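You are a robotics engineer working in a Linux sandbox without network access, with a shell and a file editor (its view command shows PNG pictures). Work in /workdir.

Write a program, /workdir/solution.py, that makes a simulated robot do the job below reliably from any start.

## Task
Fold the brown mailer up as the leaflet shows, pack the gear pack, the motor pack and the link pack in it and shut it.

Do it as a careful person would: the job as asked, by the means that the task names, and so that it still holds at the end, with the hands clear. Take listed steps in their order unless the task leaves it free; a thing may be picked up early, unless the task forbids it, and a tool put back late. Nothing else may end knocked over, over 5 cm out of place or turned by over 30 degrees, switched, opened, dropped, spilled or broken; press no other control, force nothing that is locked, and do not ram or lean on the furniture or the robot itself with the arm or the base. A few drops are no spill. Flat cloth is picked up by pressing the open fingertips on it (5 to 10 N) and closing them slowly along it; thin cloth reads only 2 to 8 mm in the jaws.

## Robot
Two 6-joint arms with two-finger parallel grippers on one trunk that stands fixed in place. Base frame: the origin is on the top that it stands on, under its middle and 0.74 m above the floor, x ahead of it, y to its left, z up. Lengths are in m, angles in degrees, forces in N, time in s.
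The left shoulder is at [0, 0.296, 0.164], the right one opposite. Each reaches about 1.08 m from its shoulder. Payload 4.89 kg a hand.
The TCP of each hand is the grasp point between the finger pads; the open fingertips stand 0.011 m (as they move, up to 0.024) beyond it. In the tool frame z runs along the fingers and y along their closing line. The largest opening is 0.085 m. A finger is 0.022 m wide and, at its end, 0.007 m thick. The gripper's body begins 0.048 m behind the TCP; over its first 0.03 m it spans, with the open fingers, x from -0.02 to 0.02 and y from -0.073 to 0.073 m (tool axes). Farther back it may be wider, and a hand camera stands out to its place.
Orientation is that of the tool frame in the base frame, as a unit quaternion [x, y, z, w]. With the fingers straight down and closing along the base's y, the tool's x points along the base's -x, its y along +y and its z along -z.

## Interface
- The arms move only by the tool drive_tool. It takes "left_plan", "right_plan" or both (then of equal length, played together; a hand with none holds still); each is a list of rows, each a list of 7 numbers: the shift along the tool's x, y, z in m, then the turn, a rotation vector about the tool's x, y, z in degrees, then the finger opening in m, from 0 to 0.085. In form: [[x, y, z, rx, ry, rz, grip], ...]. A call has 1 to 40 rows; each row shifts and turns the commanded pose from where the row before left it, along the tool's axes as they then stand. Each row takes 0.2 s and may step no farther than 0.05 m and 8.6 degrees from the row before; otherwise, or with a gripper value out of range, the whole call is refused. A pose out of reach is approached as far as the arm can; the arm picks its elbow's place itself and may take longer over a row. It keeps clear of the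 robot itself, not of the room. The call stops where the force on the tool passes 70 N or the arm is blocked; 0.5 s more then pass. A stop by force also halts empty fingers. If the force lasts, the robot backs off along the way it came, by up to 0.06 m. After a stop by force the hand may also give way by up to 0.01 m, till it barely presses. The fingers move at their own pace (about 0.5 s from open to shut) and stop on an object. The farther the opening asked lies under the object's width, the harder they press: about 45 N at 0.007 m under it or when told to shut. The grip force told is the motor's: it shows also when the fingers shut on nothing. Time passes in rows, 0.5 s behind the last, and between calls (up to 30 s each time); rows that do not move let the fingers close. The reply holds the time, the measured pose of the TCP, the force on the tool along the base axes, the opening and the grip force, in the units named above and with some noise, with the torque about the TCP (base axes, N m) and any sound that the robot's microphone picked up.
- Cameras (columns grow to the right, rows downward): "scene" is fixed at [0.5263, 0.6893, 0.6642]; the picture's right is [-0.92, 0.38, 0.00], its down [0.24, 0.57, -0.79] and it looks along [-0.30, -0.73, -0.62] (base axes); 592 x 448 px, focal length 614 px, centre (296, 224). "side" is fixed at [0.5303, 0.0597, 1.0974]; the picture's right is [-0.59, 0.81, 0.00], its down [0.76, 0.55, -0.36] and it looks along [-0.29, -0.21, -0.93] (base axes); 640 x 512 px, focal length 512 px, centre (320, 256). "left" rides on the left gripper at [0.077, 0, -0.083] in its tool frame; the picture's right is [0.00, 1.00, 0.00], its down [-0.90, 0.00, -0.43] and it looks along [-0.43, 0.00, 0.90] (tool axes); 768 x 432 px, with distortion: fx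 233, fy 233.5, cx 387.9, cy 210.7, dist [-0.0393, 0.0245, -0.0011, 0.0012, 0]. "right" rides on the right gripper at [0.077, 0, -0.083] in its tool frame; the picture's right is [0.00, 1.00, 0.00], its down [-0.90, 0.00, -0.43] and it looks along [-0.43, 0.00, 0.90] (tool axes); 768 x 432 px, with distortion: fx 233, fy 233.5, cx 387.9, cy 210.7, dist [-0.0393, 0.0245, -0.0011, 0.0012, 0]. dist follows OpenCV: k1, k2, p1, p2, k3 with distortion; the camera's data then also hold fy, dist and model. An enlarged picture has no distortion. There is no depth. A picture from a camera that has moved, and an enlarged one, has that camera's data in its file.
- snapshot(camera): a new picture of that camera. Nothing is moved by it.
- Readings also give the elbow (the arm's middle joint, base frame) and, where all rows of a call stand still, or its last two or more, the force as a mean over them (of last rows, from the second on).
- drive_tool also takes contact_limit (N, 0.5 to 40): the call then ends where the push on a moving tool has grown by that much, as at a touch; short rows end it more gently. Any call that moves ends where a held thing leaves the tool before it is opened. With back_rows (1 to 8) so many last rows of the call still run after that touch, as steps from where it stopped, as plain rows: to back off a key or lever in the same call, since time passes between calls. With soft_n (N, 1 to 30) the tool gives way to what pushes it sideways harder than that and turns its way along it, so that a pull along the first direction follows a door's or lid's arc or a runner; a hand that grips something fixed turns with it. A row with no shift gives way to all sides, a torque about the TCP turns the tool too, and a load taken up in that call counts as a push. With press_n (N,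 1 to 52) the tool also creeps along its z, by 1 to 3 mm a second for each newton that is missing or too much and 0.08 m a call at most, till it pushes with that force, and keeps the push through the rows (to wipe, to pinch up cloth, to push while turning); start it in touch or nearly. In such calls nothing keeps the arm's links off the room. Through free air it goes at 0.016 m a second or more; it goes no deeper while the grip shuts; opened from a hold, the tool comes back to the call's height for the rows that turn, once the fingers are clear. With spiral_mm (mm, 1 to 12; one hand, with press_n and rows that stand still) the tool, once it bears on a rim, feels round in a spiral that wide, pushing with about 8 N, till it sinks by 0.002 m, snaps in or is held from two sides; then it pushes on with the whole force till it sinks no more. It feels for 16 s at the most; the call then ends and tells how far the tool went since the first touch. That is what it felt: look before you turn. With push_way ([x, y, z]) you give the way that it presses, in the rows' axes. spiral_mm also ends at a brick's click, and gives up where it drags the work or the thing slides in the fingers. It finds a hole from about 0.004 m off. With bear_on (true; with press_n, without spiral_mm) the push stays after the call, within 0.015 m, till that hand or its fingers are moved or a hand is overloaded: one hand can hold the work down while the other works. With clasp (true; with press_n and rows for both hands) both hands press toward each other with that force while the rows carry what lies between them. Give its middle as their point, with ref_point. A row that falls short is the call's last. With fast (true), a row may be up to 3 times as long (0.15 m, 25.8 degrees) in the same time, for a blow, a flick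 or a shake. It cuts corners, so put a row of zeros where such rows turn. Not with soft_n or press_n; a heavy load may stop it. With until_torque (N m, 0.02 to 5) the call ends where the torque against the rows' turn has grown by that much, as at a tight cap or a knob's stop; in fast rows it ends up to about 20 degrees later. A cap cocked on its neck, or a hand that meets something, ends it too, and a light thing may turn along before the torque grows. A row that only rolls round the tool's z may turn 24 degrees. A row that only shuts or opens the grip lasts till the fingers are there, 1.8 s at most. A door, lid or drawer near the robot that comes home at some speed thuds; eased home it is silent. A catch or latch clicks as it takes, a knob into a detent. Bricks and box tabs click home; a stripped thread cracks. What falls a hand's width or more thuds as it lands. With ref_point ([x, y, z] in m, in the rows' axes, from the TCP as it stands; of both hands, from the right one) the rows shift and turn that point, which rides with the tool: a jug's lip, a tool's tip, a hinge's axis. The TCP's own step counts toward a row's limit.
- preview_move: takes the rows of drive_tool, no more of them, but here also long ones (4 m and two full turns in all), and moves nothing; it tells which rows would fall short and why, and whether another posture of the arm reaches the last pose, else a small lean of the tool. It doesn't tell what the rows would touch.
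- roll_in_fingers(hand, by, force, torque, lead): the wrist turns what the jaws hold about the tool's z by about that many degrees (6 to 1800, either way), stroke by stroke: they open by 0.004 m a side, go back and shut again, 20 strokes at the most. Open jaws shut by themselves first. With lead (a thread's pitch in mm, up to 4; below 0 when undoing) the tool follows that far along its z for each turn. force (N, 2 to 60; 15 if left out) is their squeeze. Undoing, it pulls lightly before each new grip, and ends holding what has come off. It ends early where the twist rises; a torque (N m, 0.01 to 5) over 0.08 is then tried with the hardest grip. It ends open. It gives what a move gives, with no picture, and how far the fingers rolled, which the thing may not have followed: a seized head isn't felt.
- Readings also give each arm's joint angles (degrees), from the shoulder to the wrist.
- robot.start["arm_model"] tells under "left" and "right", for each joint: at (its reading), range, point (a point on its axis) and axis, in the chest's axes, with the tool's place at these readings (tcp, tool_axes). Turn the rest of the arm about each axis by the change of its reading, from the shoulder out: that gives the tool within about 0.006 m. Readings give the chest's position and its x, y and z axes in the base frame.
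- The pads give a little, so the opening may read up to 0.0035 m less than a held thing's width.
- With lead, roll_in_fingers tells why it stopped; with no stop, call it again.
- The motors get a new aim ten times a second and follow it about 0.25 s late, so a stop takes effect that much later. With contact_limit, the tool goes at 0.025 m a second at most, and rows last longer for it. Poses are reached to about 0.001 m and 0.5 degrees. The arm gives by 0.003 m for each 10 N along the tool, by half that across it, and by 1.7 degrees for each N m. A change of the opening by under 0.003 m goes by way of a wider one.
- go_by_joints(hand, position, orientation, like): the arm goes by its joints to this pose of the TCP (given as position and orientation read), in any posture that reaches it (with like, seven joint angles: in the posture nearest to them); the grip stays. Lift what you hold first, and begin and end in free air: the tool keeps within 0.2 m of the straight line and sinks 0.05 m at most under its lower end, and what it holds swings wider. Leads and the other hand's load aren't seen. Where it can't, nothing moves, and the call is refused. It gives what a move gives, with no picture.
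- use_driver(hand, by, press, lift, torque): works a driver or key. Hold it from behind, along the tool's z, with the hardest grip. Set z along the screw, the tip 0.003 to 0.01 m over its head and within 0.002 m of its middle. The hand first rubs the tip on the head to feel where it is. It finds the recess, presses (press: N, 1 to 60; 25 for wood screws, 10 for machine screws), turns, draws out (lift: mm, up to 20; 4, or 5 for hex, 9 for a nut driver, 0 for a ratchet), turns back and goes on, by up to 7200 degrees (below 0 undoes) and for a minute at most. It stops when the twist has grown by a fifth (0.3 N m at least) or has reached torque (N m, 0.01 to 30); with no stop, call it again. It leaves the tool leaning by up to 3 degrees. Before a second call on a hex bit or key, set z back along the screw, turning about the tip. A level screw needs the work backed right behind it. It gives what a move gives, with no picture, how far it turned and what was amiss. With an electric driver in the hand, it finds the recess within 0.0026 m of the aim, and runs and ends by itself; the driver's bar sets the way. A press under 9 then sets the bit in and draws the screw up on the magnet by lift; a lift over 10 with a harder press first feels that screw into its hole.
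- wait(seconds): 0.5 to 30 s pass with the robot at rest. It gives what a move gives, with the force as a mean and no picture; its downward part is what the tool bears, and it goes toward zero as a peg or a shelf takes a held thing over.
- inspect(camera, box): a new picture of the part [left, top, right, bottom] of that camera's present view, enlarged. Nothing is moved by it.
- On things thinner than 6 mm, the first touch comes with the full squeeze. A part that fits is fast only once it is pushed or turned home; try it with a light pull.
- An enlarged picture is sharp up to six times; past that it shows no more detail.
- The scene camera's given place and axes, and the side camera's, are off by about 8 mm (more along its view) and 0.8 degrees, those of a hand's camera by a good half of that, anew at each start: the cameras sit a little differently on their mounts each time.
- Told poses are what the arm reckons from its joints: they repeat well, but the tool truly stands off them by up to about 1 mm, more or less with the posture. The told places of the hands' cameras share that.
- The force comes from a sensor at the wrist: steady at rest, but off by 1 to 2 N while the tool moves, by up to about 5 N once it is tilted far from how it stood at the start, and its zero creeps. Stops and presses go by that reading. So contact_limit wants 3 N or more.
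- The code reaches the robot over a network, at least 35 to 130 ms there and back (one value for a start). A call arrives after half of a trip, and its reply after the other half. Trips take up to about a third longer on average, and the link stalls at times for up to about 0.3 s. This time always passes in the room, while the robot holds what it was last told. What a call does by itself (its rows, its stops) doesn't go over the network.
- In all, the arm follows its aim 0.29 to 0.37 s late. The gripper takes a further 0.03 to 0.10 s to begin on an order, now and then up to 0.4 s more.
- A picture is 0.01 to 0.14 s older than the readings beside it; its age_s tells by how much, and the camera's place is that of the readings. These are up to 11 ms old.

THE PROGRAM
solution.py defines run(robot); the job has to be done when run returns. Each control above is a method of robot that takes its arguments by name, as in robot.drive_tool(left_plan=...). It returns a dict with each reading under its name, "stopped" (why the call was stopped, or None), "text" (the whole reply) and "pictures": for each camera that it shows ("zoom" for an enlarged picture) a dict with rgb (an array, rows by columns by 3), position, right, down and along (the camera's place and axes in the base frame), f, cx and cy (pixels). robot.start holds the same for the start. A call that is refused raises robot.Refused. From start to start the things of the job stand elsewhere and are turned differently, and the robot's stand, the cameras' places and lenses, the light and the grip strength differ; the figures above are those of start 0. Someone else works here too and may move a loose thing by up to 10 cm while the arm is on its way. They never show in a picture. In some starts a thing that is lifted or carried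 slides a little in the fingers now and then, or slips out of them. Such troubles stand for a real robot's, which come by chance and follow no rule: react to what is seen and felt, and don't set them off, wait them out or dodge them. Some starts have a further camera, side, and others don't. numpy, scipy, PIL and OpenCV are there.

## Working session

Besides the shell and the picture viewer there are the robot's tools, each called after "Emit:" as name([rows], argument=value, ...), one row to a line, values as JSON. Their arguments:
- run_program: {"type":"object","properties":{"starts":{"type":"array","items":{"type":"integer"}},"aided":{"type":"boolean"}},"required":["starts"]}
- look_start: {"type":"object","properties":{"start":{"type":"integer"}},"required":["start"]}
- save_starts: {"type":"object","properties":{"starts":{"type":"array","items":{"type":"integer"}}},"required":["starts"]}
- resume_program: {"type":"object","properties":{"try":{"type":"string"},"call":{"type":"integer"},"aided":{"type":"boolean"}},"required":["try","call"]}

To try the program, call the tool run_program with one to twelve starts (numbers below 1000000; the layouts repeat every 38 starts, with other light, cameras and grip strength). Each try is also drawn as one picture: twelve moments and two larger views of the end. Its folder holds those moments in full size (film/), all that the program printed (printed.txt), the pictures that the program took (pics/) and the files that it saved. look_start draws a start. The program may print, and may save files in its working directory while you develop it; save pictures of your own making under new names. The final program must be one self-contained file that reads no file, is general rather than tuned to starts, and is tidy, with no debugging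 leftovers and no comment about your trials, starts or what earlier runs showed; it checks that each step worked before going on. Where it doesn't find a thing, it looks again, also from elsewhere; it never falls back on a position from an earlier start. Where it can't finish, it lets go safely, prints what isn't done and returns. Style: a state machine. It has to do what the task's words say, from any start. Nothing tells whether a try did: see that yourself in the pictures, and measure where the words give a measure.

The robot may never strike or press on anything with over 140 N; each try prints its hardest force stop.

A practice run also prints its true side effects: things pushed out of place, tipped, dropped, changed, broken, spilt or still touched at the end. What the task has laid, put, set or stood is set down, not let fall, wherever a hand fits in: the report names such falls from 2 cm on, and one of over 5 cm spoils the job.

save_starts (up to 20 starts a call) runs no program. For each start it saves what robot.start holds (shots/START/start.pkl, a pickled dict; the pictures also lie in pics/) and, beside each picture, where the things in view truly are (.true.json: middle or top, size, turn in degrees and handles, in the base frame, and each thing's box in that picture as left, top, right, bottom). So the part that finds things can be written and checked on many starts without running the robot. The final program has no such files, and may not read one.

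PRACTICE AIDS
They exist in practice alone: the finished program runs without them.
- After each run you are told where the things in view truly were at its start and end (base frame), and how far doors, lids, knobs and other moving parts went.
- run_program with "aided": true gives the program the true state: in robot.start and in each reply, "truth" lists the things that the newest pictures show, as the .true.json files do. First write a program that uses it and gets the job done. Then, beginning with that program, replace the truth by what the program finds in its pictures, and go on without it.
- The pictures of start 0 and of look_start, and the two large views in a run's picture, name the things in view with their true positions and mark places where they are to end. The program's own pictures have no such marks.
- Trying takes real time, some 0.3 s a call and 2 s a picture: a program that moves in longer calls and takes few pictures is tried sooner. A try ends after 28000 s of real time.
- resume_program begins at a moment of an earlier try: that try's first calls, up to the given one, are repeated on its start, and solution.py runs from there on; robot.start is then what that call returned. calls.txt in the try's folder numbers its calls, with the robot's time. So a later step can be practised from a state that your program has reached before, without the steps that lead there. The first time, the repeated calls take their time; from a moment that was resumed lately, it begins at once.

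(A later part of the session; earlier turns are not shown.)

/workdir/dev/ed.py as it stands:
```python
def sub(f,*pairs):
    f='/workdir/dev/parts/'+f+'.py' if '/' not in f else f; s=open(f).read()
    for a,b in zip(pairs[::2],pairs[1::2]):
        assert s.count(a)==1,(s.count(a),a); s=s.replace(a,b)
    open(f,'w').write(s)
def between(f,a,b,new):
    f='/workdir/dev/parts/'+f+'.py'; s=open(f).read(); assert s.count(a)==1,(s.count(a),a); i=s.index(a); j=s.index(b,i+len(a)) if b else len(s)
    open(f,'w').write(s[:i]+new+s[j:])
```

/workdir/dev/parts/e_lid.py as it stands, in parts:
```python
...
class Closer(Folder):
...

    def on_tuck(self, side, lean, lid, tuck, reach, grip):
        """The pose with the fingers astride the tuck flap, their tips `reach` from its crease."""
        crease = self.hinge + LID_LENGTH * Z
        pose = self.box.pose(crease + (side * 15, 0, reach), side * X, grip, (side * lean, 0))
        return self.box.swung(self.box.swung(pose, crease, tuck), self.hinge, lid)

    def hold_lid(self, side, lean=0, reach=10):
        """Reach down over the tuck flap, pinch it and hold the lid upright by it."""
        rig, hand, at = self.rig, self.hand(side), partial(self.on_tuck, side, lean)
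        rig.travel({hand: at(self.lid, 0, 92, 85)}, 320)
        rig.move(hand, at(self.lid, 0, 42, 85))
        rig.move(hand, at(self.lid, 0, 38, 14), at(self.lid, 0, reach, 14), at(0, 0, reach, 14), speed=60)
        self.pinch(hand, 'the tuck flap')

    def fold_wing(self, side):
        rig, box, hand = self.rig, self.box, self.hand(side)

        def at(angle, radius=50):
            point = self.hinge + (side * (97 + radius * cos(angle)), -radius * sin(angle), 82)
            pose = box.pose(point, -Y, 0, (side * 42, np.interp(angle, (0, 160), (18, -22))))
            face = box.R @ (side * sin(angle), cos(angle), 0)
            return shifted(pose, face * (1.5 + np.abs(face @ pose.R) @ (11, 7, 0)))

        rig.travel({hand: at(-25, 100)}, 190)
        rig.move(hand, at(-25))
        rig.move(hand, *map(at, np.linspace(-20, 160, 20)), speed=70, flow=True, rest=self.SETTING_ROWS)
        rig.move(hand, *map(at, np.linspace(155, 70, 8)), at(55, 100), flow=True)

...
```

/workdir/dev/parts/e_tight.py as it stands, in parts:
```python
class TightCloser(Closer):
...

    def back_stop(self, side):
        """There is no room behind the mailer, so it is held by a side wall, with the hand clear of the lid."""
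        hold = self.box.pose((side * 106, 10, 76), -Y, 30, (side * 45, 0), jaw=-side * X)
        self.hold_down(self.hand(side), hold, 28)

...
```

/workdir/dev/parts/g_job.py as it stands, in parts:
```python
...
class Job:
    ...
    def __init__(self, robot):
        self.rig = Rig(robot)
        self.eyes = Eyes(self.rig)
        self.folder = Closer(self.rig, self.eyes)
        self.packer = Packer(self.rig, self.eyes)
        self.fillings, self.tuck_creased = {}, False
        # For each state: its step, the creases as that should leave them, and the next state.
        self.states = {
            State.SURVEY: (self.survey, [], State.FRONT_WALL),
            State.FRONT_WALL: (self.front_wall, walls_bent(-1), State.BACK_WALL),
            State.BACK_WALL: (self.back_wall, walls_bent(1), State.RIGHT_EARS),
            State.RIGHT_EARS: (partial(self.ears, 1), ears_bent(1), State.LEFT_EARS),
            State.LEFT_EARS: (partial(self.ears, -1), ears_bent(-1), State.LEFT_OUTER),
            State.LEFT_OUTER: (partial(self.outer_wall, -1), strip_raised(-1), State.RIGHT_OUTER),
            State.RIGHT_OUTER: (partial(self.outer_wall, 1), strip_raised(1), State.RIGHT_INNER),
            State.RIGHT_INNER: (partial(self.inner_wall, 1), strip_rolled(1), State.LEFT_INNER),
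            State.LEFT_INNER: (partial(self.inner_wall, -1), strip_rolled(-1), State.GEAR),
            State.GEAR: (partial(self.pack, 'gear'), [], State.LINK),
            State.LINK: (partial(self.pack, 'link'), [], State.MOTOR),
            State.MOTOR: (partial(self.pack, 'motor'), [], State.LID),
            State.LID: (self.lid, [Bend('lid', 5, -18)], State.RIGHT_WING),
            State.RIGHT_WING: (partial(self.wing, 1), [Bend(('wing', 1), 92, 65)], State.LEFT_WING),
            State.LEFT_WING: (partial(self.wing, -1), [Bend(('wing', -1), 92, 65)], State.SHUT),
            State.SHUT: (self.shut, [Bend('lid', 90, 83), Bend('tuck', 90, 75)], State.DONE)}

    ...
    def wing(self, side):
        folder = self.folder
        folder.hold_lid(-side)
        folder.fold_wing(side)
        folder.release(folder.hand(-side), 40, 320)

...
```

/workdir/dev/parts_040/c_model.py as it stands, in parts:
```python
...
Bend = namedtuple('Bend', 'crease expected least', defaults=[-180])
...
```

```bash
cd /workdir && cat > /tmp/e1.py <<'E'
from ed import *
sub('e_lid',"def on_tuck(self, side, lean, lid, tuck, reach, grip):","def on_tuck(self, side, lean, lid, tuck, reach, grip, x=15):",
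"crease + (side * 15, 0, reach)","crease + (side * x, 0, reach)",
"def hold_lid(self, side, lean=0, reach=10):","def hold_lid(self, side, lean, reach, x=15):",
"partial(self.on_tuck, side, lean)\n","partial(self.on_tuck, side, lean, x=x)\n",
"""    def fold_wing(self, side):
""","""    def brace_lid(self, side):
        self.hold_lid(side, 0, 10)

    def fold_wing(self, side):
""")
sub('g_job',"folder.hold_lid(-side)","folder.brace_lid(-side)","Bend(('wing', 1), 92, 65)","Bend(('wing', 1), 92, 78)","Bend(('wing', -1), 92, 65)","Bend(('wing', -1), 92, 78)")
sub('e_tight',"""    def back_stop(self, side):
""","""    def brace_lid(self, side):
        \"\"\"The tuck flap's crease has gone soft, so the fingers reach across it, at the lid's corner.\"\"\"
        self.hold_lid(side, 50, -8, 62)

    def back_stop(self, side):
""")
E
PYTHONPATH=dev python3 /tmp/e1.py; dev/l16 RIGHT_WING; sed -n '/== RIGHT_WING/,/== SHUT/p' /tmp/l16.log | grep -A1 -E 'hold_lid|pinch|fold_wing' | sed -E 's/  */ /g; s/(gear|motor|link) ?\([^)]*\) ?//g' | cut -c1-220 | grep -v '^--' | grep -vE '^ pk [0-9. ]*$'; echo; grep -hoE ' [RL]LW=[0-9]{2}/[0-9]+' runs/03[04]_start*/printed.txt | sed 's/.*=//; s,/.*,,' | sort -n | uniq -c | tr '\n' ' '
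```

```text
== RIGHT_WING 354
   SEE (303,12,-90.5) q=0.70 err(-0.2,2.4,0.1) FW=86/91 L=1/8 TF=2/8 RBE=85/90 RFE=81/90 RLW=92/88 LBE=85/90 LFE=81/90
== LEFT_WING 367
   SEE (300,11,-90.5) q=0.69 err(-0.1,2.9,0.0) FW=86/91 L=1/8 TF=5/8 RBE=84/90 RFE=81/90 RLW=91/88 LBE=85/90 LFE=81/90 LLW=92/88
== SHUT 380
   SEE (297,12,-90.3) q=0.75 err(-0.0,-0.0,-0.0) L=90/89 TF=90/90 RBE=84/90 RFE=82/90 LBE=84/90 LFE=82/90 LLW=92/88
The mailer is folded, packed and shut.
END brown(297,12,2,-90,0) gear (300,-49,11,176,0) motor(300,7,12,177,0) link (297,63,11,179,0) FW=89 BW=91 L=89 TF=90 LFE=90 LBE=9
real	0m19.065s
38 651s fold_tuck R(15.6,-32.1,228.5) F(0,-0,0) w30   | gear (300,-49,11,176,0) L=-6 TF=64
   WARN {'right cam-fore': 21}
39 655s shut R(1.0,75.3,184.7) F(-0,-0,3) w74   | L=-6 TF=84
   WARN {'right cam-fore': 21}
3 587s hold_lid L(-61.4,52.4,294.9) F(0,0,-0) w85 | brown(304,10,2,-90,0) FW=91 BW=91 L=8 TF=16 LFE=90 LBE=90 LOW=90 LWT=90 LIW=90 RFE=90 RBE=90 ROW=90 RWT=90 RIW=90
4 588s hold_lid L(-61.3,55.8,245.0) F(0,0,-0) w85 | 
5 590s hold_lid L(-61.3,67.4,195.4) F(-0,-0,-0) w14 | BW=87 L=2 TF=14
6 591s pinch L(-61.2,68.4,195.5) F(-0,-0,1) w3 | brown(302,11,2,-91,0) BW=88 TF=-0
 pk 0.7 0 left linkb|tuck flap 1.2, left pada|lid 9.9, left pada|tuck flap 4.4, left padb|lid 9.7, left padb|tuck flap 4.5 
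7 593s fold_wing R(182.5,123.5,156.4) F(-0,-0,-0) w0 | 
 pk 0.6 8.4 left pada|lid 11.6, left padb|lid 9.7, left pada|tuck flap 5.1, left padb|tuck flap 5.3 
8 594s fold_wing R(137.1,102.3,156.4) F(-0,-0,-0) w0 | 
 pk 0.4 6.4 left pada|lid 9.0, left padb|lid 9.6, left pada|tuck flap 4.9, left padb|tuck flap 4.3 
9 602s fold_wing R(55.9,39.3,156.6) F(1,-3,0) w0 | brown(301,11,2,-90,0) BW=86 L=4 RLW=156
 pk 6.4 6.4 left pada|lid 16.3, left padb|lid 15.3, left pada|tuck flap 6.8, left padb|tuck flap 6.9, right pada|right lid wing 5.2 
10 604s fold_wing R(165.3,-5.9,156.4) F(0,0,0) w0 | brown(301,12,2,-91,0) BW=87 L=3 RLW=88
 pk 3.5 7.7 left pada|lid 14.9, left padb|lid 15.5, left pada|tuck flap 5.7, left padb|tuck flap 6.7, right pada|right lid wing 3.4 
16 612s hold_lid R(61.7,52.3,295.0) F(-0,0,-0) w85 | 
17 613s hold_lid R(61.7,55.4,245.1) F(-0,0,-0) w85 | 
18 615s hold_lid R(61.7,66.0,195.4) F(0,-0,-0) w14 | BW=88 L=3 TF=7
19 616s pinch R(61.7,66.3,195.5) F(0,0,0) w3 | brown(300,12,2,-90,0) BW=90 L=0 TF=0
 pk 0 0.7 right pada|lid 12.5, right padb|lid 11.5, right pada|tuck flap 5.7, right padb|tuck flap 5.1 
20 618s fold_wing L(-181.8,121.5,156.4) F(0,-0,-0) w0 | 
 pk 8.3 0.5 right pada|lid 12.9, right padb|lid 11.7, right pada|tuck flap 6.2, right padb|tuck flap 5.7 
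21 619s fold_wing L(-136.5,100.7,156.4) F(0,-0,-0) w0 | 
 pk 6.4 0.2 right pada|lid 12.8, right padb|lid 11.5, right pada|tuck flap 5.8, right padb|tuck flap 5.2 
22 627s fold_wing L(-55.4,39.5,156.6) F(-1,-3,-0) w0 | brown(297,11,2,-91,0) BW=86 L=4 LLW=156
 pk 6.3 6.3 right pada|lid 14.9, right padb|lid 14.9, right pada|tuck flap 6.8, right padb|tuck flap 6.3, left padb|left lid wing 5.2 
23 628s fold_wing L(-164.8,-5.4,156.4) F(-0,0,0) w0 | brown(297,11,2,-90,0) BW=87 L=3 LLW=88
 pk 7.7 3.5 right pada|lid 14.9, right padb|lid 14.1, right pada|tuck flap 6.7, right padb|tuck flap 5.9, left padb|left lid wing 3.4 

      1 86      17 87      39 88      29 89       8 90       3 91       1 94 
```

```bash
cd /workdir && ls dev dev/parts && awk 'length>120 {print FILENAME": "FNR}' dev/parts/*.py; wc -l dev/parts/*.py; cat dev/build; cat dev/parts/e_tight.py
```

```text
dev:
aid.py
build
e.py
e2.py
e3.py
e4.py
e5.py
e6.py
e7.py
e8.py
e_full.py
ed.py
ends.py
fi.py
final_035.py
final_040.py
flt
g
l16
lib0.py
lj.py
loc.py
mk
mku
ov
p
parts
parts_040
parts_v1
rw.py
scan
scanrep
sim.py
vis.py

dev/parts:
a_head.py
b_rig.py
c_model.py
c_sight.py
d_fold.py
e_lid.py
e_tight.py
f_packs.py
g_job.py
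z_run.py
  150 dev/parts/a_head.py
  300 dev/parts/b_rig.py
   72 dev/parts/c_model.py
  349 dev/parts/c_sight.py
  379 dev/parts/d_fold.py
  116 dev/parts/e_lid.py
   96 dev/parts/e_tight.py
  245 dev/parts/f_packs.py
  244 dev/parts/g_job.py
    2 dev/parts/z_run.py
 1953 total
#!/bin/bash
# dev/build [experiment file]: without one, the final program
cd /workdir
if [ -n "$1" ]; then cat dev/parts/[a-h]_*.py dev/aid.py "$1" > solution.py; else cat dev/parts/*.py > solution.py; fi
python3 -m py_compile solution.py && wc -l solution.py; rm -rf __pycache__
class TightCloser(Closer):
    """The strokes that differ where the table goes on ahead of the robot.

    There the lid has no edge to hang over, and the blank lies hemmed in between the robot's mast
    and the things on the back of the table. So it is laid aslant till its front and back wall stand.
    """

    FRONT_LEAN, LEEWAY = 24, (12, 5)
    # The places for raising the front and the back wall, with the lid clear of the left arm's shoulder.
    ASLANT = {-1: Frame(207, 108, -25), 1: Frame(168, 38, -49)}
    CLOSE_BY = Frame(305, 10, -90)

    def place(self):
        for end, place in self.ASLANT.items():
            if self.eyes.angles['wall', end] < 60:
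                return place
        # The hands need room behind the mailer to get at its ears.
        return self.CLOSE_BY if self.eyes.angles['ear', -1, 1] < 50 else super().place()

    def route(self, box, goal):
        """The mailer turns on its way, and keeps back by as much as its corners swing out."""
        start, end, turn = box.to_base(self.PIVOT), goal.to_base(self.PIVOT), wrap(goal.yaw - box.yaw)
        back = -0.6 * abs(turn) * X
        course = [(start + (end - start) * share + back * sin(180 * share ** 0.5), box.yaw + turn * share)
                  for share in np.linspace(0, 1, 16)]
        return [Frame(*(centre - rot(Z, yaw) @ self.PIVOT)[:2], yaw) for centre, yaw in course]

    def sweep(self):
        square, solids = super().place(), super().sweep()
        for place in self.ASLANT.values():
            solids += [frame.to_base(self.SPAN) for frame in self.route(place, square)]
            solids.append(place.to_base(block((120, 200, 0)) + 400 * Y))
        return solids

    def haul(self):
        """Press both hands on the flat blank and slide it along its route."""
        def at(hand, box):
            return box.pose((60, 230, CARD), -Y, 60) if hand == 'left' else box.pose((150, 0, CARD), X, 60)

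        route = self.route(self.box, self.place())
        for hand in reversed(HANDS):
            self.hold_down(hand, at(hand, self.box), 15)
        self.rig.drive({hand: [at(hand, box) for box in route] for hand in HANDS}, speed=45, flow=True, press_n=15)
        self.eyes.box = route[-1]
        for hand in HANDS:
            self.let_go(hand)

    def back_hold(self, side, x):
        return self.box.pose((x + side * 110, 66, CARD), side * X, 85, edge=side * X)

    def front_place(self):
        return 1, 88

    def raise_front(self):
        for _ in range(6):
            if not self.out_of_place():
                return super().raise_front()
            self.haul()
            self.eyes.watch()
        raise Trouble('the blank does not come along with the hands')

    def raise_back(self):
        """Lift the lid by its tuck flap till it stays off the table; then get under it and push the back wall over."""
        rig, under = self.rig, partial(self.behind, -1, x=0)
        self.fetch_back()
        self.crease_flap('left', vec(0, 335, 0), -Y, (50, 210, CARD))
        self.hold_front(1)
        rig.travel({'left': under(355, 35, 45)}, 70)
        rig.move('left', under(350, 13, 45), under(318, 13, 48), speed=50)
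        arc = [under(307, 45, 60), under(292, 90, 76), under(266, 135, 88), under(235, 170, 90), under(205, 194, 90)]
        rig.move('left', *arc, flow=True, rest=10)
        # From here on the knuckle bears the lid, for the fingertip would catch in the creases.
        rig.move('left', *arc[:0:-1], under(292, 48, 72), speed=150, flow=True)
        rig.move('left', under(200, 47, 72), under(125, 35, 66), under(106, 39, 67), self.on_back(-1, 70, 0),
                 speed=70, flow=True)
        self.crease_wall('left', partial(self.on_back, -1, x=0))
        rig.move('left', under(200, 60, 78), under(310, 70, 66), speed=200)
        self.let_go('left', 260)
        self.let_go('right')

    def brace_lid(self, side):
        """The tuck flap's crease has gone soft, so the fingers reach across it, at the lid's corner."""
        self.hold_lid(side, 50, -8, 62)

    def back_stop(self, side):
        """There is no room behind the mailer, so it is held by a side wall, with the hand clear of the lid."""
        hold = self.box.pose((side * 106, 10, 76), -Y, 30, (side * 45, 0), jaw=-side * X)
        self.hold_down(self.hand(side), hold, 28)

    def leave_back(self, side):
        """Draw the hand straight back."""
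        rig, hand = self.rig, self.hand(side)
        rig.take_stock(hand)
        rig.move(hand, shifted(rig.aim[hand], -180 * rig.aim[hand].R[:, 2]), speed=150)
```

```bash
cd /workdir && cat dev/parts/e_lid.py dev/parts/g_job.py dev/parts/z_run.py
```

```text
# ---------------------------------------------------------------- the lid

class Closer(Folder):
    """The strokes that shut the mailer. Here the lid's angle is 0 upright and 90 level."""

    @property
    def hinge(self):
        wall = self.eyes.angles['wall', 1]
        return vec(0, HALF_WIDTH + DEPTH * cos(wall), CARD / 2 + DEPTH * sin(wall))

    @property
    def lid(self):
        return self.eyes.angles['wall', 1] + self.eyes.angles['lid'] - 90

    def raise_lid(self, side):
        """Take the lid by a wing and stand it upright."""
        rig, box, hand = self.rig, self.box, self.hand(side)

        def at(angle, grip, back=0):
            pose = box.pose(self.hinge + (side * 128, 0, 78), Z, grip, (side * 55, 0))
            return box.swung(shifted(pose, -back * pose.R[:, 2]), self.hinge, angle)

        rig.travel({hand: at(self.lid, 70, 75)}, 190)
        rig.move(hand, at(self.lid, 70))
        self.pinch(hand, 'the wing')
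        rig.move(hand, *[at(angle, 0) for angle in np.linspace(self.lid, 22, 9)], flow=True, rest=10)
        rig.move(hand, at(10, 0), at(0, 0), at(0, 40), at(0, 40, 70))

    def on_tuck(self, side, lean, lid, tuck, reach, grip, x=15):
        """The pose with the fingers astride the tuck flap, their tips `reach` from its crease."""
        crease = self.hinge + LID_LENGTH * Z
        pose = self.box.pose(crease + (side * x, 0, reach), side * X, grip, (side * lean, 0))
        return self.box.swung(self.box.swung(pose, crease, tuck), self.hinge, lid)

    def hold_lid(self, side, lean, reach, x=15):
        """Reach down over the tuck flap, pinch it and hold the lid upright by it."""
        rig, hand, at = self.rig, self.hand(side), partial(self.on_tuck, side, lean, x=x)
        rig.travel({hand: at(self.lid, 0, 92, 85)}, 320)
        rig.move(hand, at(self.lid, 0, 42, 85))
        rig.move(hand, at(self.lid, 0, 38, 14), at(self.lid, 0, reach, 14), at(0, 0, reach, 14), speed=60)
        self.pinch(hand, 'the tuck flap')

    def brace_lid(self, side):
        self.hold_lid(side, 0, 10)

    def fold_wing(self, side):
        rig, box, hand = self.rig, self.box, self.hand(side)

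        def at(angle, radius=50):
            point = self.hinge + (side * (97 + radius * cos(angle)), -radius * sin(angle), 82)
            pose = box.pose(point, -Y, 0, (side * 42, np.interp(angle, (0, 160), (18, -22))))
            face = box.R @ (side * sin(angle), cos(angle), 0)
            return shifted(pose, face * (1.5 + np.abs(face @ pose.R) @ (11, 7, 0)))

        rig.travel({hand: at(-25, 100)}, 190)
        rig.move(hand, at(-25))
        rig.move(hand, *map(at, np.linspace(-20, 160, 20)), speed=70, flow=True, rest=self.SETTING_ROWS)
        rig.move(hand, *map(at, np.linspace(155, 70, 8)), at(55, 100), flow=True)

    def back_stop(self, side):
        """Set a fingertip behind the back wall, so that the mailer cannot dodge the other hand."""
        rig, hand = self.rig, self.hand(side)

        def at(x, y, z):
            return self.box.pose((side * x, y, z), side * X, 0, (0, 75), edge=-Y)

        rig.move(hand, self.box.pose((side * 230, 120, 150), vec(side, -1, 0), 0, (side * 20, 35)), at(170, 110, 70),
                 speed=250, turn=90, fast=True, flow=True)
        rig.move(hand, at(0, 95, 60), speed=200)
        rig.move(hand, at(0, self.hinge[1] + 2, 60), speed=30)

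    def lies_behind(self, pose):
        x, y, z = self.box.tip(pose)
        return pose.R[:, 2] @ self.box.R[:, 1] < -0.8 and abs(x) < 200 and y > 0 and z < 130

    def leave_back(self, side):
        """Bring a hand that lies nearly level out from behind the mailer."""
        rig, box, hand = self.rig, self.box, self.hand(side)
        rig.take_stock(hand)
        x, y, z = box.tip(rig.aim[hand])
        clear = shifted(rig.aim[hand], box.R @ (0, max(40, 130 - y + 70 * (self.lid < -20)), 0))
        rig.move(hand, clear, shifted(clear, box.R @ (side * 250 - x, 0, 0)), speed=200)
        rig.move(hand, box.pose((side * 280, 150, 110), side * X, 0, (0, 35)), speed=300, turn=100, fast=True)

    def fold_tuck(self, side):
        """Turn the pinched tuck flap down. It keeps enough spring to hold the lid shut."""
        rig, hand, at = self.rig, self.hand(side), partial(self.on_tuck, side, 20)
        rig.move(hand, *[at(-0.36 * tuck, tuck, 36, 0) for tuck in np.linspace(8, 116, 12)], flow=True, rest=8)
        rig.move(hand, *[at(72 - tuck, tuck, 36, 0) for tuck in np.linspace(108, 64, 7)], flow=True)
        rig.move(hand, at(8, 64, 36, 30), at(8, 64, 85, 30))

    def shut(self, side):
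        """One finger pushes the lid down while the other steers the tuck flap in behind the front wall."""
        rig, box, hand = self.rig, self.box, self.hand(side)

        def on_lid(lid, reach=92):
            return self.hinge + rot(X, lid) @ (0, 1.5, reach)

        def pushing(lid, tilt, grip, reach=92):
            return box.pose(on_lid(lid, reach), side * X, grip, (0, tilt), jaw=Y)

        def astride(lid, tuck, reach):
            span = self.hinge + rot(X, lid) @ (LID_LENGTH * Z + rot(X, tuck) @ (0, 1.5, reach)) - on_lid(lid)
            return pushing(lid, bearing(-span[1], span[2]), np.linalg.norm(span))

        rig.travel({hand: pushing(-22, 42, 74)}, 290)
        rig.move(hand, pushing(-5, 42, 74), astride(16, 64, 42), astride(26, 76, 42), astride(35, 90, 40),
                 astride(42, 105, 38), astride(50, 116, 34), astride(60, 119, 30), astride(68, 114, 26),
                 astride(74, 104, 20), speed=35, flow=True)
        rig.move(hand, *[pushing(lid, 0, 44, 98) for lid in (78, 82, 86, 90.5)], speed=30, flow=True,
                 rest=self.SETTING_ROWS)
        if self.push(hand, -Z) > 12:
            raise Trouble('the lid does not go down')
        self.let_go(hand)


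# ---------------------------------------------------------------- the job

class State(Enum):
    SURVEY = 'finding the mailer and the packs'
    FRONT_WALL = 'raising the front wall'
    BACK_WALL = 'raising the back wall'
    RIGHT_EARS = 'folding the right ears in'
    LEFT_EARS = 'folding the left ears in'
    LEFT_OUTER = 'raising the left side wall'
    RIGHT_OUTER = 'raising the right side wall'
    RIGHT_INNER = 'rolling the right inner wall over'
    LEFT_INNER = 'rolling the left inner wall over'
    GEAR = 'packing the gear pack'
    LINK = 'packing the link pack'
    MOTOR = 'packing the motor pack'
    LID = 'raising the lid'
    RIGHT_WING = 'folding the right wing in'
    LEFT_WING = 'folding the left wing in'
    SHUT = 'tucking the lid in'
    DONE = 'done'


def walls_bent(end):
    return [Bend(('wall', end), 86 - 4 * end, 75 - 5 * end), *[Bend('lid', -42)] * (end > 0),
            *[Bend(('ear', side, end), -40) for side in SIGNS]]


def ears_bent(side):
    return [Bend(('ear', side, end), 85, 50) for end in SIGNS]


def strip_raised(side):
    return [Bend(('outer', side), 45, 20), Bend(('ridge', side), 7), Bend(('inner', side), 22)]


def strip_rolled(side):
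    return [Bend(('outer', side), LATCHED, LATCHED), Bend(('ridge', side), LATCHED), Bend(('inner', side), LATCHED)]


class Job:
    """Each state does one step and checks it. Success leads to the next state, trouble to another try."""

    TRIES = 6

    def __init__(self, robot):
        self.rig = Rig(robot)
        self.eyes = Eyes(self.rig)
        self.folder = Closer(self.rig, self.eyes)
        self.packer = Packer(self.rig, self.eyes)
        self.fillings, self.tuck_creased = {}, False
        # For each state: its step, the creases as that should leave them, and the next state.
        self.states = {
            State.SURVEY: (self.survey, [], State.FRONT_WALL),
            State.FRONT_WALL: (self.front_wall, walls_bent(-1), State.BACK_WALL),
            State.BACK_WALL: (self.back_wall, walls_bent(1), State.RIGHT_EARS),
            State.RIGHT_EARS: (partial(self.ears, 1), ears_bent(1), State.LEFT_EARS),
            State.LEFT_EARS: (partial(self.ears, -1), ears_bent(-1), State.LEFT_OUTER),
            State.LEFT_OUTER: (partial(self.outer_wall, -1), strip_raised(-1), State.RIGHT_OUTER),
            State.RIGHT_OUTER: (partial(self.outer_wall, 1), strip_raised(1), State.RIGHT_INNER),
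            State.RIGHT_INNER: (partial(self.inner_wall, 1), strip_rolled(1), State.LEFT_INNER),
            State.LEFT_INNER: (partial(self.inner_wall, -1), strip_rolled(-1), State.GEAR),
            State.GEAR: (partial(self.pack, 'gear'), [], State.LINK),
            State.LINK: (partial(self.pack, 'link'), [], State.MOTOR),
            State.MOTOR: (partial(self.pack, 'motor'), [], State.LID),
            State.LID: (self.lid, [Bend('lid', 5, -18)], State.RIGHT_WING),
            State.RIGHT_WING: (partial(self.wing, 1), [Bend(('wing', 1), 92, 78)], State.LEFT_WING),
            State.LEFT_WING: (partial(self.wing, -1), [Bend(('wing', -1), 92, 78)], State.SHUT),
            State.SHUT: (self.shut, [Bend('lid', 90, 83), Bend('tuck', 90, 75)], State.DONE)}

    def run(self, state=State.SURVEY):
        failures = 0
        while state is not State.DONE:
            step, bends, following = self.states[state]
            try:
                if not failures or not bends or self.flaw(bends):
                    if self.eyes.angles['wall', 1] > 60 and self.eyes.angles['lid'] < -20:
                        self.folder.fetch_back()
                    step()
                    flaw = bends and self.flaw(bends)
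                    if flaw:
                        raise Trouble(flaw)
                state, failures, self.rig.clicks = following, 0, 0
            except Trouble as trouble:
                print(f'Trouble with {state.value}: {trouble}')
                failures += 1
                self.withdraw()
                if failures == self.TRIES:
                    left = list(State)[list(State).index(state):-1]
                    print('Not done:', ', '.join(state.value for state in left))
                    return
        print('The mailer is folded, packed and shut.')

    def flaw(self, bends):
        """Look at the mailer, and tell which crease is not bent far enough, if any."""
        if bends[0].least == LATCHED and not self.rig.clicks:
            self.eyes.watch(*[bend._replace(expected=LATCHED / 2) for bend in bends])
            return 'the tabs have not clicked home'
        self.eyes.watch(*bends)
        for crease, _, least in bends:
            if self.eyes.angles[crease] < least:
                return f'a crease stands at only {self.eyes.angles[crease]:.0f} degrees'
        return None

    def withdraw(self):
        """Set down what is held, let go of the mailer and lift both hands clear."""
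        rig, folder, packer = self.rig, self.folder, self.packer
        if packer.held:
            grasp, place = packer.held
            if rig.pose(grasp.hand).grip > grasp.width - 4.5:
                with suppress(Trouble):
                    packer.put(place)
            packer.held = None
            rig.loaded.clear()
        for hand in sorted(HANDS, key=lambda hand: rig.force(hand)[2]):
            pose = rig.pose(hand)
            with suppress(Trouble):
                if self.eyes.box and folder.lies_behind(pose):
                    folder.leave_back(-FLANK[hand])
                folder.release(hand, min(pose.grip + 14, 85), 220)

    def survey(self):
        self.eyes.survey()
        if self.eyes.edge == np.inf:
            self.folder = TightCloser(self.rig, self.eyes)

    def clear_way(self):
        """Park the packs that the mailer or the hands would run into."""
        eyes, packer, swept = self.eyes, self.packer, self.folder.sweep()
        free = Clearance(swept)
        for name, size in PACKS.items():
            for _ in range(self.TRIES):
                if not eyes.packs[name]:
                    eyes.search(name)
                if free(eyes.packs[name].to_base(block(size))) > 10:
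                    break
                self.park(name, swept)
            else:
                raise Trouble(f'the {name} pack is still in the way')

    def park(self, name, solids):
        """Move a pack to a place where it is easy to take, clear of the solids."""
        eyes, packer = self.eyes, self.packer
        grasp, spot = packer.parking(name, solids) or packer.dragging(name)
        if not packer.approach(name, grasp):
            return
        if grasp.width:
            packer.pick(name, grasp)
            packer.put(spot)
        else:
            packer.drag(name, grasp, spot)
        eyes.packs[name] = find_pack(eyes.look(grasp.hand), name, eyes.table())

    def front_wall(self):
        self.clear_way()
        self.eyes.watch()
        self.folder.raise_front()

    def back_wall(self):
        self.folder.raise_back()

    def ears(self, side):
        folder = self.folder
        folder.hold_floor(-side)
        for end in (-1, 1):
            if self.eyes.angles['ear', side, end] < 50:
                folder.fold_ear(side, end)
        folder.let_go(folder.hand(-side))

    def outer_wall(self, side):
        folder = self.folder
        folder.crease_flap(folder.hand(side), vec(side * 259, 10, 0), -side * X, (side * 150, 0, CARD))
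        folder.hold_floor(-side)
        folder.raise_side(side)
        folder.let_go(folder.hand(-side))

    def inner_wall(self, side):
        folder = self.folder
        hold = folder.hold_ridge if self.eyes.angles['outer', -side] == LATCHED else folder.hold_ears
        hold(-side)
        try:
            folder.roll_side(side)
            folder.let_go(folder.hand(-side), 170)
            folder.seat_side(side)
        except Trouble:
            folder.let_go(folder.hand(-side))
            hold(-side)
            folder.unroll_side(side)
            raise
        folder.leave_side(side)

    def pack(self, name):
        eyes, packer = self.eyes, self.packer
        if name in self.fillings:
            eyes.watch()
        if name in self.fillings or not eyes.contents:
            eyes.look_in('right')
        before = self.fillings.setdefault(name, eyes.filling(name))
        for _ in range(2 * self.TRIES):
            if eyes.filling(name) > before + 0.25:
                self.tidy()
                return
            if not eyes.packs[name]:
                eyes.search(name)
            grasp = next((grasp for grasp in packer.grasps(name, eyes.packs[name]) if grasp.fits_in), None)
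            if not grasp:
                self.park(name, [eyes.box.to_base(block((400, 340, 0)))])
            elif packer.approach(name, grasp):
                packer.pick(name, grasp)
                packer.stow(*packer.berth(name))
                eyes.look_in(grasp.hand)
        raise Trouble(f'the {name} pack is not in the mailer')

    def tidy(self):
        """Draw the packs off the walls, should one have slid against them."""
        eyes, folder = self.eyes, self.folder
        for _, (point, way) in zip(range(self.TRIES), iter(self.packer.stray, None)):
            side = 1 if point[0] > 0 else -1
            eyes.watch()
            folder.hold_ridge(-side)
            self.packer.nudge(folder.hand(side), point, way)
            folder.let_go(folder.hand(-side))
            eyes.look_in(folder.hand(side))

    def lid(self):
        self.eyes.watch()
        self.folder.raise_lid(1)

    def wing(self, side):
        folder = self.folder
        folder.brace_lid(-side)
        folder.fold_wing(side)
        folder.release(folder.hand(-side), 40, 320)

    def shut(self):
        folder = self.folder
        folder.back_stop(-1)
        if not self.tuck_creased:
            folder.hold_lid(1, 20, 36)
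            self.tuck_creased = True
            folder.fold_tuck(1)
        folder.shut(1)
        folder.leave_back(-1)


def run(robot):
    Job(robot).run()
```

```bash
cd /workdir && dev/build && cp solution.py dev/cand_047.py && cp -r dev/parts dev/parts_047 && python3 -m pyflakes solution.py; grep -n "truth\|open(" solution.py | head
```

```text
1953 solution.py
python3.13: No module named pyflakes
```

Emit:
run_program(starts=[320,358,396,311,313,319,321,322,323,324,325,326])

```text
start 320: the program ran to its end; ended at 819 s after 425 calls; force stops 0; side effects: none; picture: runs/047_start320/film.png
truly, at the start (base frame, m): brown mailer middle [0.14, 0.007, 0.002], turned -86.0 degrees; gear pack middle [0.207, 0.366, 0.008], turned -22.0 degrees; brown mailer inside top [0.144, 0.007, 0.003], turned -86.0 degrees; motor pack middle [0.241, -0.38, 0.009], turned 120.0 degrees; link pack middle [0.31, -0.278, 0.008], turned 72.0 degrees; leaflet middle [0.573, -0.04, 0.133], turned -88.0 degrees; brown mailer tuck flap middle [0.441, 0.026, 0.002], turned to -0.0 degrees (shut 90.0, open 0.0); brown mailer lid middle [0.344, 0.02, 0.002], turned to 0.0 degrees (shut 90.0, open 0.0); brown mailer left lid wing middle [0.336, 0.145, 0.002], turned to 0.0 degrees (shut 90.0, open 0.0); brown mailer right lid wing middle [0.352, -0.104, 0.002], turned to 0.0 degrees (shut 90.0, open 0.0); brown mailer back wall middle [0.243, 0.014, 0.002], turned to 0.0 degrees (shut 90.0, open 0.0); brown mailer left back ear middle [0.233, 0.148, 0.002], turned to 0.0 degrees (shut 90.0, open 0.0); brown mailer right back ear middle [0.25, -0.121, 0.002], turned to 0.0 degrees (shut 90.0, open 0.0)
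truly, at the end (base frame, m): brown mailer middle [0.332, 0.006, 0.002], turned -86.0 degrees; gear pack middle [0.34, -0.049, 0.011], turned -176.0 degrees; brown mailer inside top [0.336, 0.006, 0.003], turned -86.0 degrees; motor pack middle [0.337, 0.01, 0.012], turned -176.0 degrees; link pack middle [0.334, 0.063, 0.011], turned -176.0 degrees; brown mailer left wall top middle [0.325, 0.111, 0.074], turned to 94.0 degrees (shut 90.0, open 0.0); brown mailer right wall top middle [0.339, -0.099, 0.075], turned to 89.8 degrees (shut 90.0, open 0.0); brown mailer left lid wing middle [0.326, 0.102, 0.046], turned to 91.9 degrees (shut 90.0, open 0.0); brown mailer left outer wall middle [0.325, 0.114, 0.038], turned to 89.6 degrees (shut 90.0, open 0.0); brown mailer left front ear middle [0.289, 0.108, 0.037], turned to 89.6 degrees (shut 90.0, open 0.0); brown mailer left inner wall middle [0.326, 0.107, 0.038], turned to 85.4 degrees (shut 90.0, open 0.0); brown mailer right lid wing middle [0.339, -0.09, 0.046], turned to 91.4 degrees (shut 90.0, open 0.0); brown mailer right front ear middle [0.302, -0.101, 0.037], turned to 89.6 degrees (shut 90.0, open 0.0); brown mailer right outer wall middle [0.339, -0.102, 0.038], turned to 89.6 degrees (shut 90.0, open 0.0); brown mailer right inner wall middle [0.339, -0.095, 0.039], turned to 89.6 degrees (shut 90.0, open 0.0); brown mailer left back ear middle [0.361, 0.113, 0.036], turned to 89.6 degrees (shut 90.0, open 0.0)
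truly, parts that move: brown mailer tuck flap turns from 90 (shut) to 0 (open) degrees: -0 at the start, -0 to 115.9 on the way, 89.9 at the end; brown mailer lid turns from 90 (shut) to 0 (open) degrees: 0 at the start, -83.7 to 89.8 on the way, 89.8 at the end; brown mailer left lid wing turns from 90 (shut) to 0 (open) degrees: 0 at the start, -0.6 to 159.2 on the way, 91.9 at the end; brown mailer right lid wing turns from 90 (shut) to 0 (open) degrees: 0 at the start, -0.6 to 158.4 on the way, 91.4 at the end; brown mailer back wall turns from 90 (shut) to 0 (open) degrees: 0 at the start, -0.1 to 161.2 on the way, 91 at the end; brown mailer left back ear turns from 90 (shut) to 0 (open) degrees: 0 at the start, -77.5 to 148.7 on the way, 89.6 at the end; brown mailer right back ear turns from 90 (shut) to 0 (open) degrees: 0 at the start, -77.5 to 148.9 on the way, 89.6 at the end; brown mailer right inner wall turns from 90 (shut) to 0 (open) degrees: 0 at the start, -0.9 to 121.2 on the way, 89.6 at the end
The mailer is folded, packed and shut.

start 358: the program ran to its end; ended at 828 s after 425 calls; force stops 0; side effects: none; picture: runs/047_start358/film.png
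truly, at the start (base frame, m): brown mailer middle [0.14, 0.007, 0.002], turned -86.0 degrees; gear pack middle [0.207, 0.366, 0.008], turned -22.0 degrees; brown mailer inside top [0.144, 0.007, 0.003], turned -86.0 degrees; motor pack middle [0.241, -0.38, 0.009], turned 120.0 degrees; link pack middle [0.309, -0.278, 0.008], turned 72.0 degrees; leaflet middle [0.573, -0.04, 0.133], turned -88.0 degrees; brown mailer tuck flap middle [0.441, 0.026, 0.002], turned to -0.0 degrees (shut 90.0, open 0.0); brown mailer left lid wing middle [0.336, 0.144, 0.002], turned to 0.0 degrees (shut 90.0, open 0.0); brown mailer lid middle [0.344, 0.02, 0.002], turned to 0.0 degrees (shut 90.0, open 0.0)
truly, at the end (base frame, m): brown mailer middle [0.332, 0.005, 0.002], turned -85.0 degrees; brown mailer inside top [0.336, 0.005, 0.003], turned -85.0 degrees; motor pack middle [0.336, 0.009, 0.012], turned -174.0 degrees; link pack middle [0.33, 0.06, 0.011], turned -175.0 degrees; brown mailer left wall top middle [0.323, 0.109, 0.074], turned to 94.1 degrees (shut 90.0, open 0.0); brown mailer right wall top middle [0.342, -0.1, 0.074], turned to 91.2 degrees (shut 90.0, open 0.0); brown mailer left lid wing middle [0.324, 0.1, 0.046], turned to 92.7 degrees (shut 90.0, open 0.0); brown mailer left outer wall middle [0.322, 0.113, 0.038], turned to 89.7 degrees (shut 90.0, open 0.0); brown mailer right front ear middle [0.305, -0.103, 0.037], turned to 89.6 degrees (shut 90.0, open 0.0); brown mailer left front ear middle [0.286, 0.106, 0.037], turned to 89.6 degrees (shut 90.0, open 0.0); brown mailer left inner wall middle [0.323, 0.106, 0.038], turned to 85.4 degrees (shut 90.0, open 0.0); brown mailer right lid wing middle [0.341, -0.091, 0.046], turned to 92.7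 degrees (shut 90.0, open 0.0); brown mailer right outer wall middle [0.342, -0.103, 0.038], turned to 89.6 degrees (shut 90.0, open 0.0); brown mailer right inner wall middle [0.342, -0.096, 0.038], turned to 88.2 degrees (shut 90.0, open 0.0); brown mailer left back ear middle [0.358, 0.113, 0.036], turned to 89.6 degrees (shut 90.0, open 0.0); brown mailer right back ear middle [0.378, -0.097, 0.036], turned to 89.6 degrees (shut 90.0, open 0.0)
truly, parts that move: brown mailer tuck flap turns from 90 (shut) to 0 (open) degrees: -0 at the start, -0 to 116 on the way, 89.9 at the end; brown mailer left lid wing turns from 90 (shut) to 0 (open) degrees: 0 at the start, -0.3 to 160.6 on the way, 92.7 at the end; brown mailer lid turns from 90 (shut) to 0 (open) degrees: 0 at the start, -83.3 to 89.8 on the way, 89.8 at the end; brown mailer right lid wing turns from 90 (shut) to 0 (open) degrees: 0 at the start, -0.5 to 160.4 on the way, 92.7 at the end; brown mailer right back ear turns from 90 (shut) to 0 (open) degrees: 0 at the start, -78.8 to 148 on the way, 89.6 at the end; brown mailer left back ear turns from 90 (shut) to 0 (open) degrees: 0 at the start, -78.8 to 148.6 on the way, 89.6 at the end; brown mailer right inner wall turns from 90 (shut) to 0 (open) degrees: 0 at the start, -0.9 to 120.4 on the way, 88.2 at the end; brown mailer right wall top turns from 90 (shut) to 0 (open) degrees: 0 at the start, 0 to 92.7 on the way, 91.2 at the end
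The mailer is folded, packed and shut.

start 396: the program ran to its end; ended at 848 s after 465 calls; force stops 0; side effects: none; picture: runs/047_start396/film.png
truly, at the start (base frame, m): brown mailer middle [0.14, 0.007, 0.002], turned -86.0 degrees; gear pack middle [0.207, 0.366, 0.008], turned -22.0 degrees; brown mailer inside top [0.144, 0.007, 0.003], turned -86.0 degrees; motor pack middle [0.241, -0.38, 0.009], turned 120.0 degrees; link pack middle [0.31, -0.278, 0.008], turned 72.0 degrees; leaflet middle [0.573, -0.04, 0.133], turned -88.0 degrees; brown mailer tuck flap middle [0.441, 0.026, 0.002], turned to -0.0 degrees (shut 90.0, open 0.0); brown mailer right lid wing middle [0.352, -0.104, 0.002], turned to 0.0 degrees (shut 90.0, open 0.0); brown mailer lid middle [0.344, 0.02, 0.002], turned to 0.0 degrees (shut 90.0, open 0.0); brown mailer left lid wing middle [0.336, 0.145, 0.002], turned to 0.0 degrees (shut 90.0, open 0.0); brown mailer right back ear middle [0.25, -0.121, 0.002], turned to 0.0 degrees (shut 90.0, open 0.0); brown mailer right inner wall middle [0.154, -0.216, 0.002], turned to 0.0 degrees (shut 90.0, open 0.0); brown mailer right wall top middle [0.151, -0.177, 0.002], turned to 0.0 degrees (shut 90.0, open 0.0)
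truly, at the end (base frame, m): brown mailer middle [0.335, 0.0, 0.002], turned -87.0 degrees; gear pack middle [0.34, -0.051, 0.011], turned -178.0 degrees; brown mailer inside top [0.339, 0.001, 0.003], turned -87.0 degrees; motor pack middle [0.337, 0.005, 0.012], turned -177.0 degrees; link pack middle [0.333, 0.056, 0.011], turned -177.0 degrees; brown mailer left wall top middle [0.33, 0.106, 0.074], turned to 94.1 degrees (shut 90.0, open 0.0); brown mailer right wall top middle [0.34, -0.105, 0.074], turned to 92.5 degrees (shut 90.0, open 0.0); brown mailer left lid wing middle [0.33, 0.097, 0.046], turned to 91.2 degrees (shut 90.0, open 0.0); brown mailer right lid wing middle [0.339, -0.096, 0.046], turned to 90.5 degrees (shut 90.0, open 0.0); brown mailer left outer wall middle [0.33, 0.109, 0.038], turned to 89.7 degrees (shut 90.0, open 0.0); brown mailer right front ear middle [0.303, -0.106, 0.037], turned to 89.6 degrees (shut 90.0, open 0.0); brown mailer left front ear middle [0.293, 0.104, 0.037], turned to 89.6 degrees (shut 90.0, open 0.0); brown mailer right outer wall middle [0.34, -0.108, 0.038], turned to 89.6 degrees (shut 90.0, open 0.0); brown mailer left inner wall middle [0.33, 0.102, 0.038], turned to 85.3 degrees (shut 90.0, open 0.0); brown mailer right inner wall middle [0.34, -0.101, 0.038], turned to 86.9 degrees (shut 90.0, open 0.0); brown mailer left back ear middle [0.365, 0.107, 0.036], turned to 89.6 degrees (shut 90.0, open 0.0)
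truly, parts that move: brown mailer tuck flap turns from 90 (shut) to 0 (open) degrees: -0 at the start, -0 to 115.7 on the way, 90 at the end; brown mailer right lid wing turns from 90 (shut) to 0 (open) degrees: 0 at the start, -0.6 to 157.1 on the way, 90.5 at the end; brown mailer lid turns from 90 (shut) to 0 (open) degrees: 0 at the start, -83.1 to 89.7 on the way, 89.7 at the end; brown mailer left lid wing turns from 90 (shut) to 0 (open) degrees: 0 at the start, 0 to 158.2 on the way, 91.2 at the end; brown mailer right back ear turns from 90 (shut) to 0 (open) degrees: 0 at the start, -78.8 to 148.1 on the way, 89.6 at the end; brown mailer right inner wall turns from 90 (shut) to 0 (open) degrees: 0 at the start, -0.8 to 121.4 on the way, 86.9 at the end; brown mailer right wall top turns from 90 (shut) to 0 (open) degrees: 0 at the start, 0 to 94 on the way, 92.5 at the end; brown mailer left back ear turns from 90 (shut) to 0 (open) degrees: 0 at the start, -78.8 to 146.9 on the way, 89.6 at the end
Trouble with raising the front wall: the fingers did not close on the gear pack
Trouble with packing the motor pack: stopped in row 6 (right hand): the held thing left the tool; the commanded pose is now the measured one
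The mailer is folded, packed and shut.

start 311: the program ran to its end; ended at 589 s after 304 calls; force stops 0; side effects: none; picture: runs/047_start311/film.png
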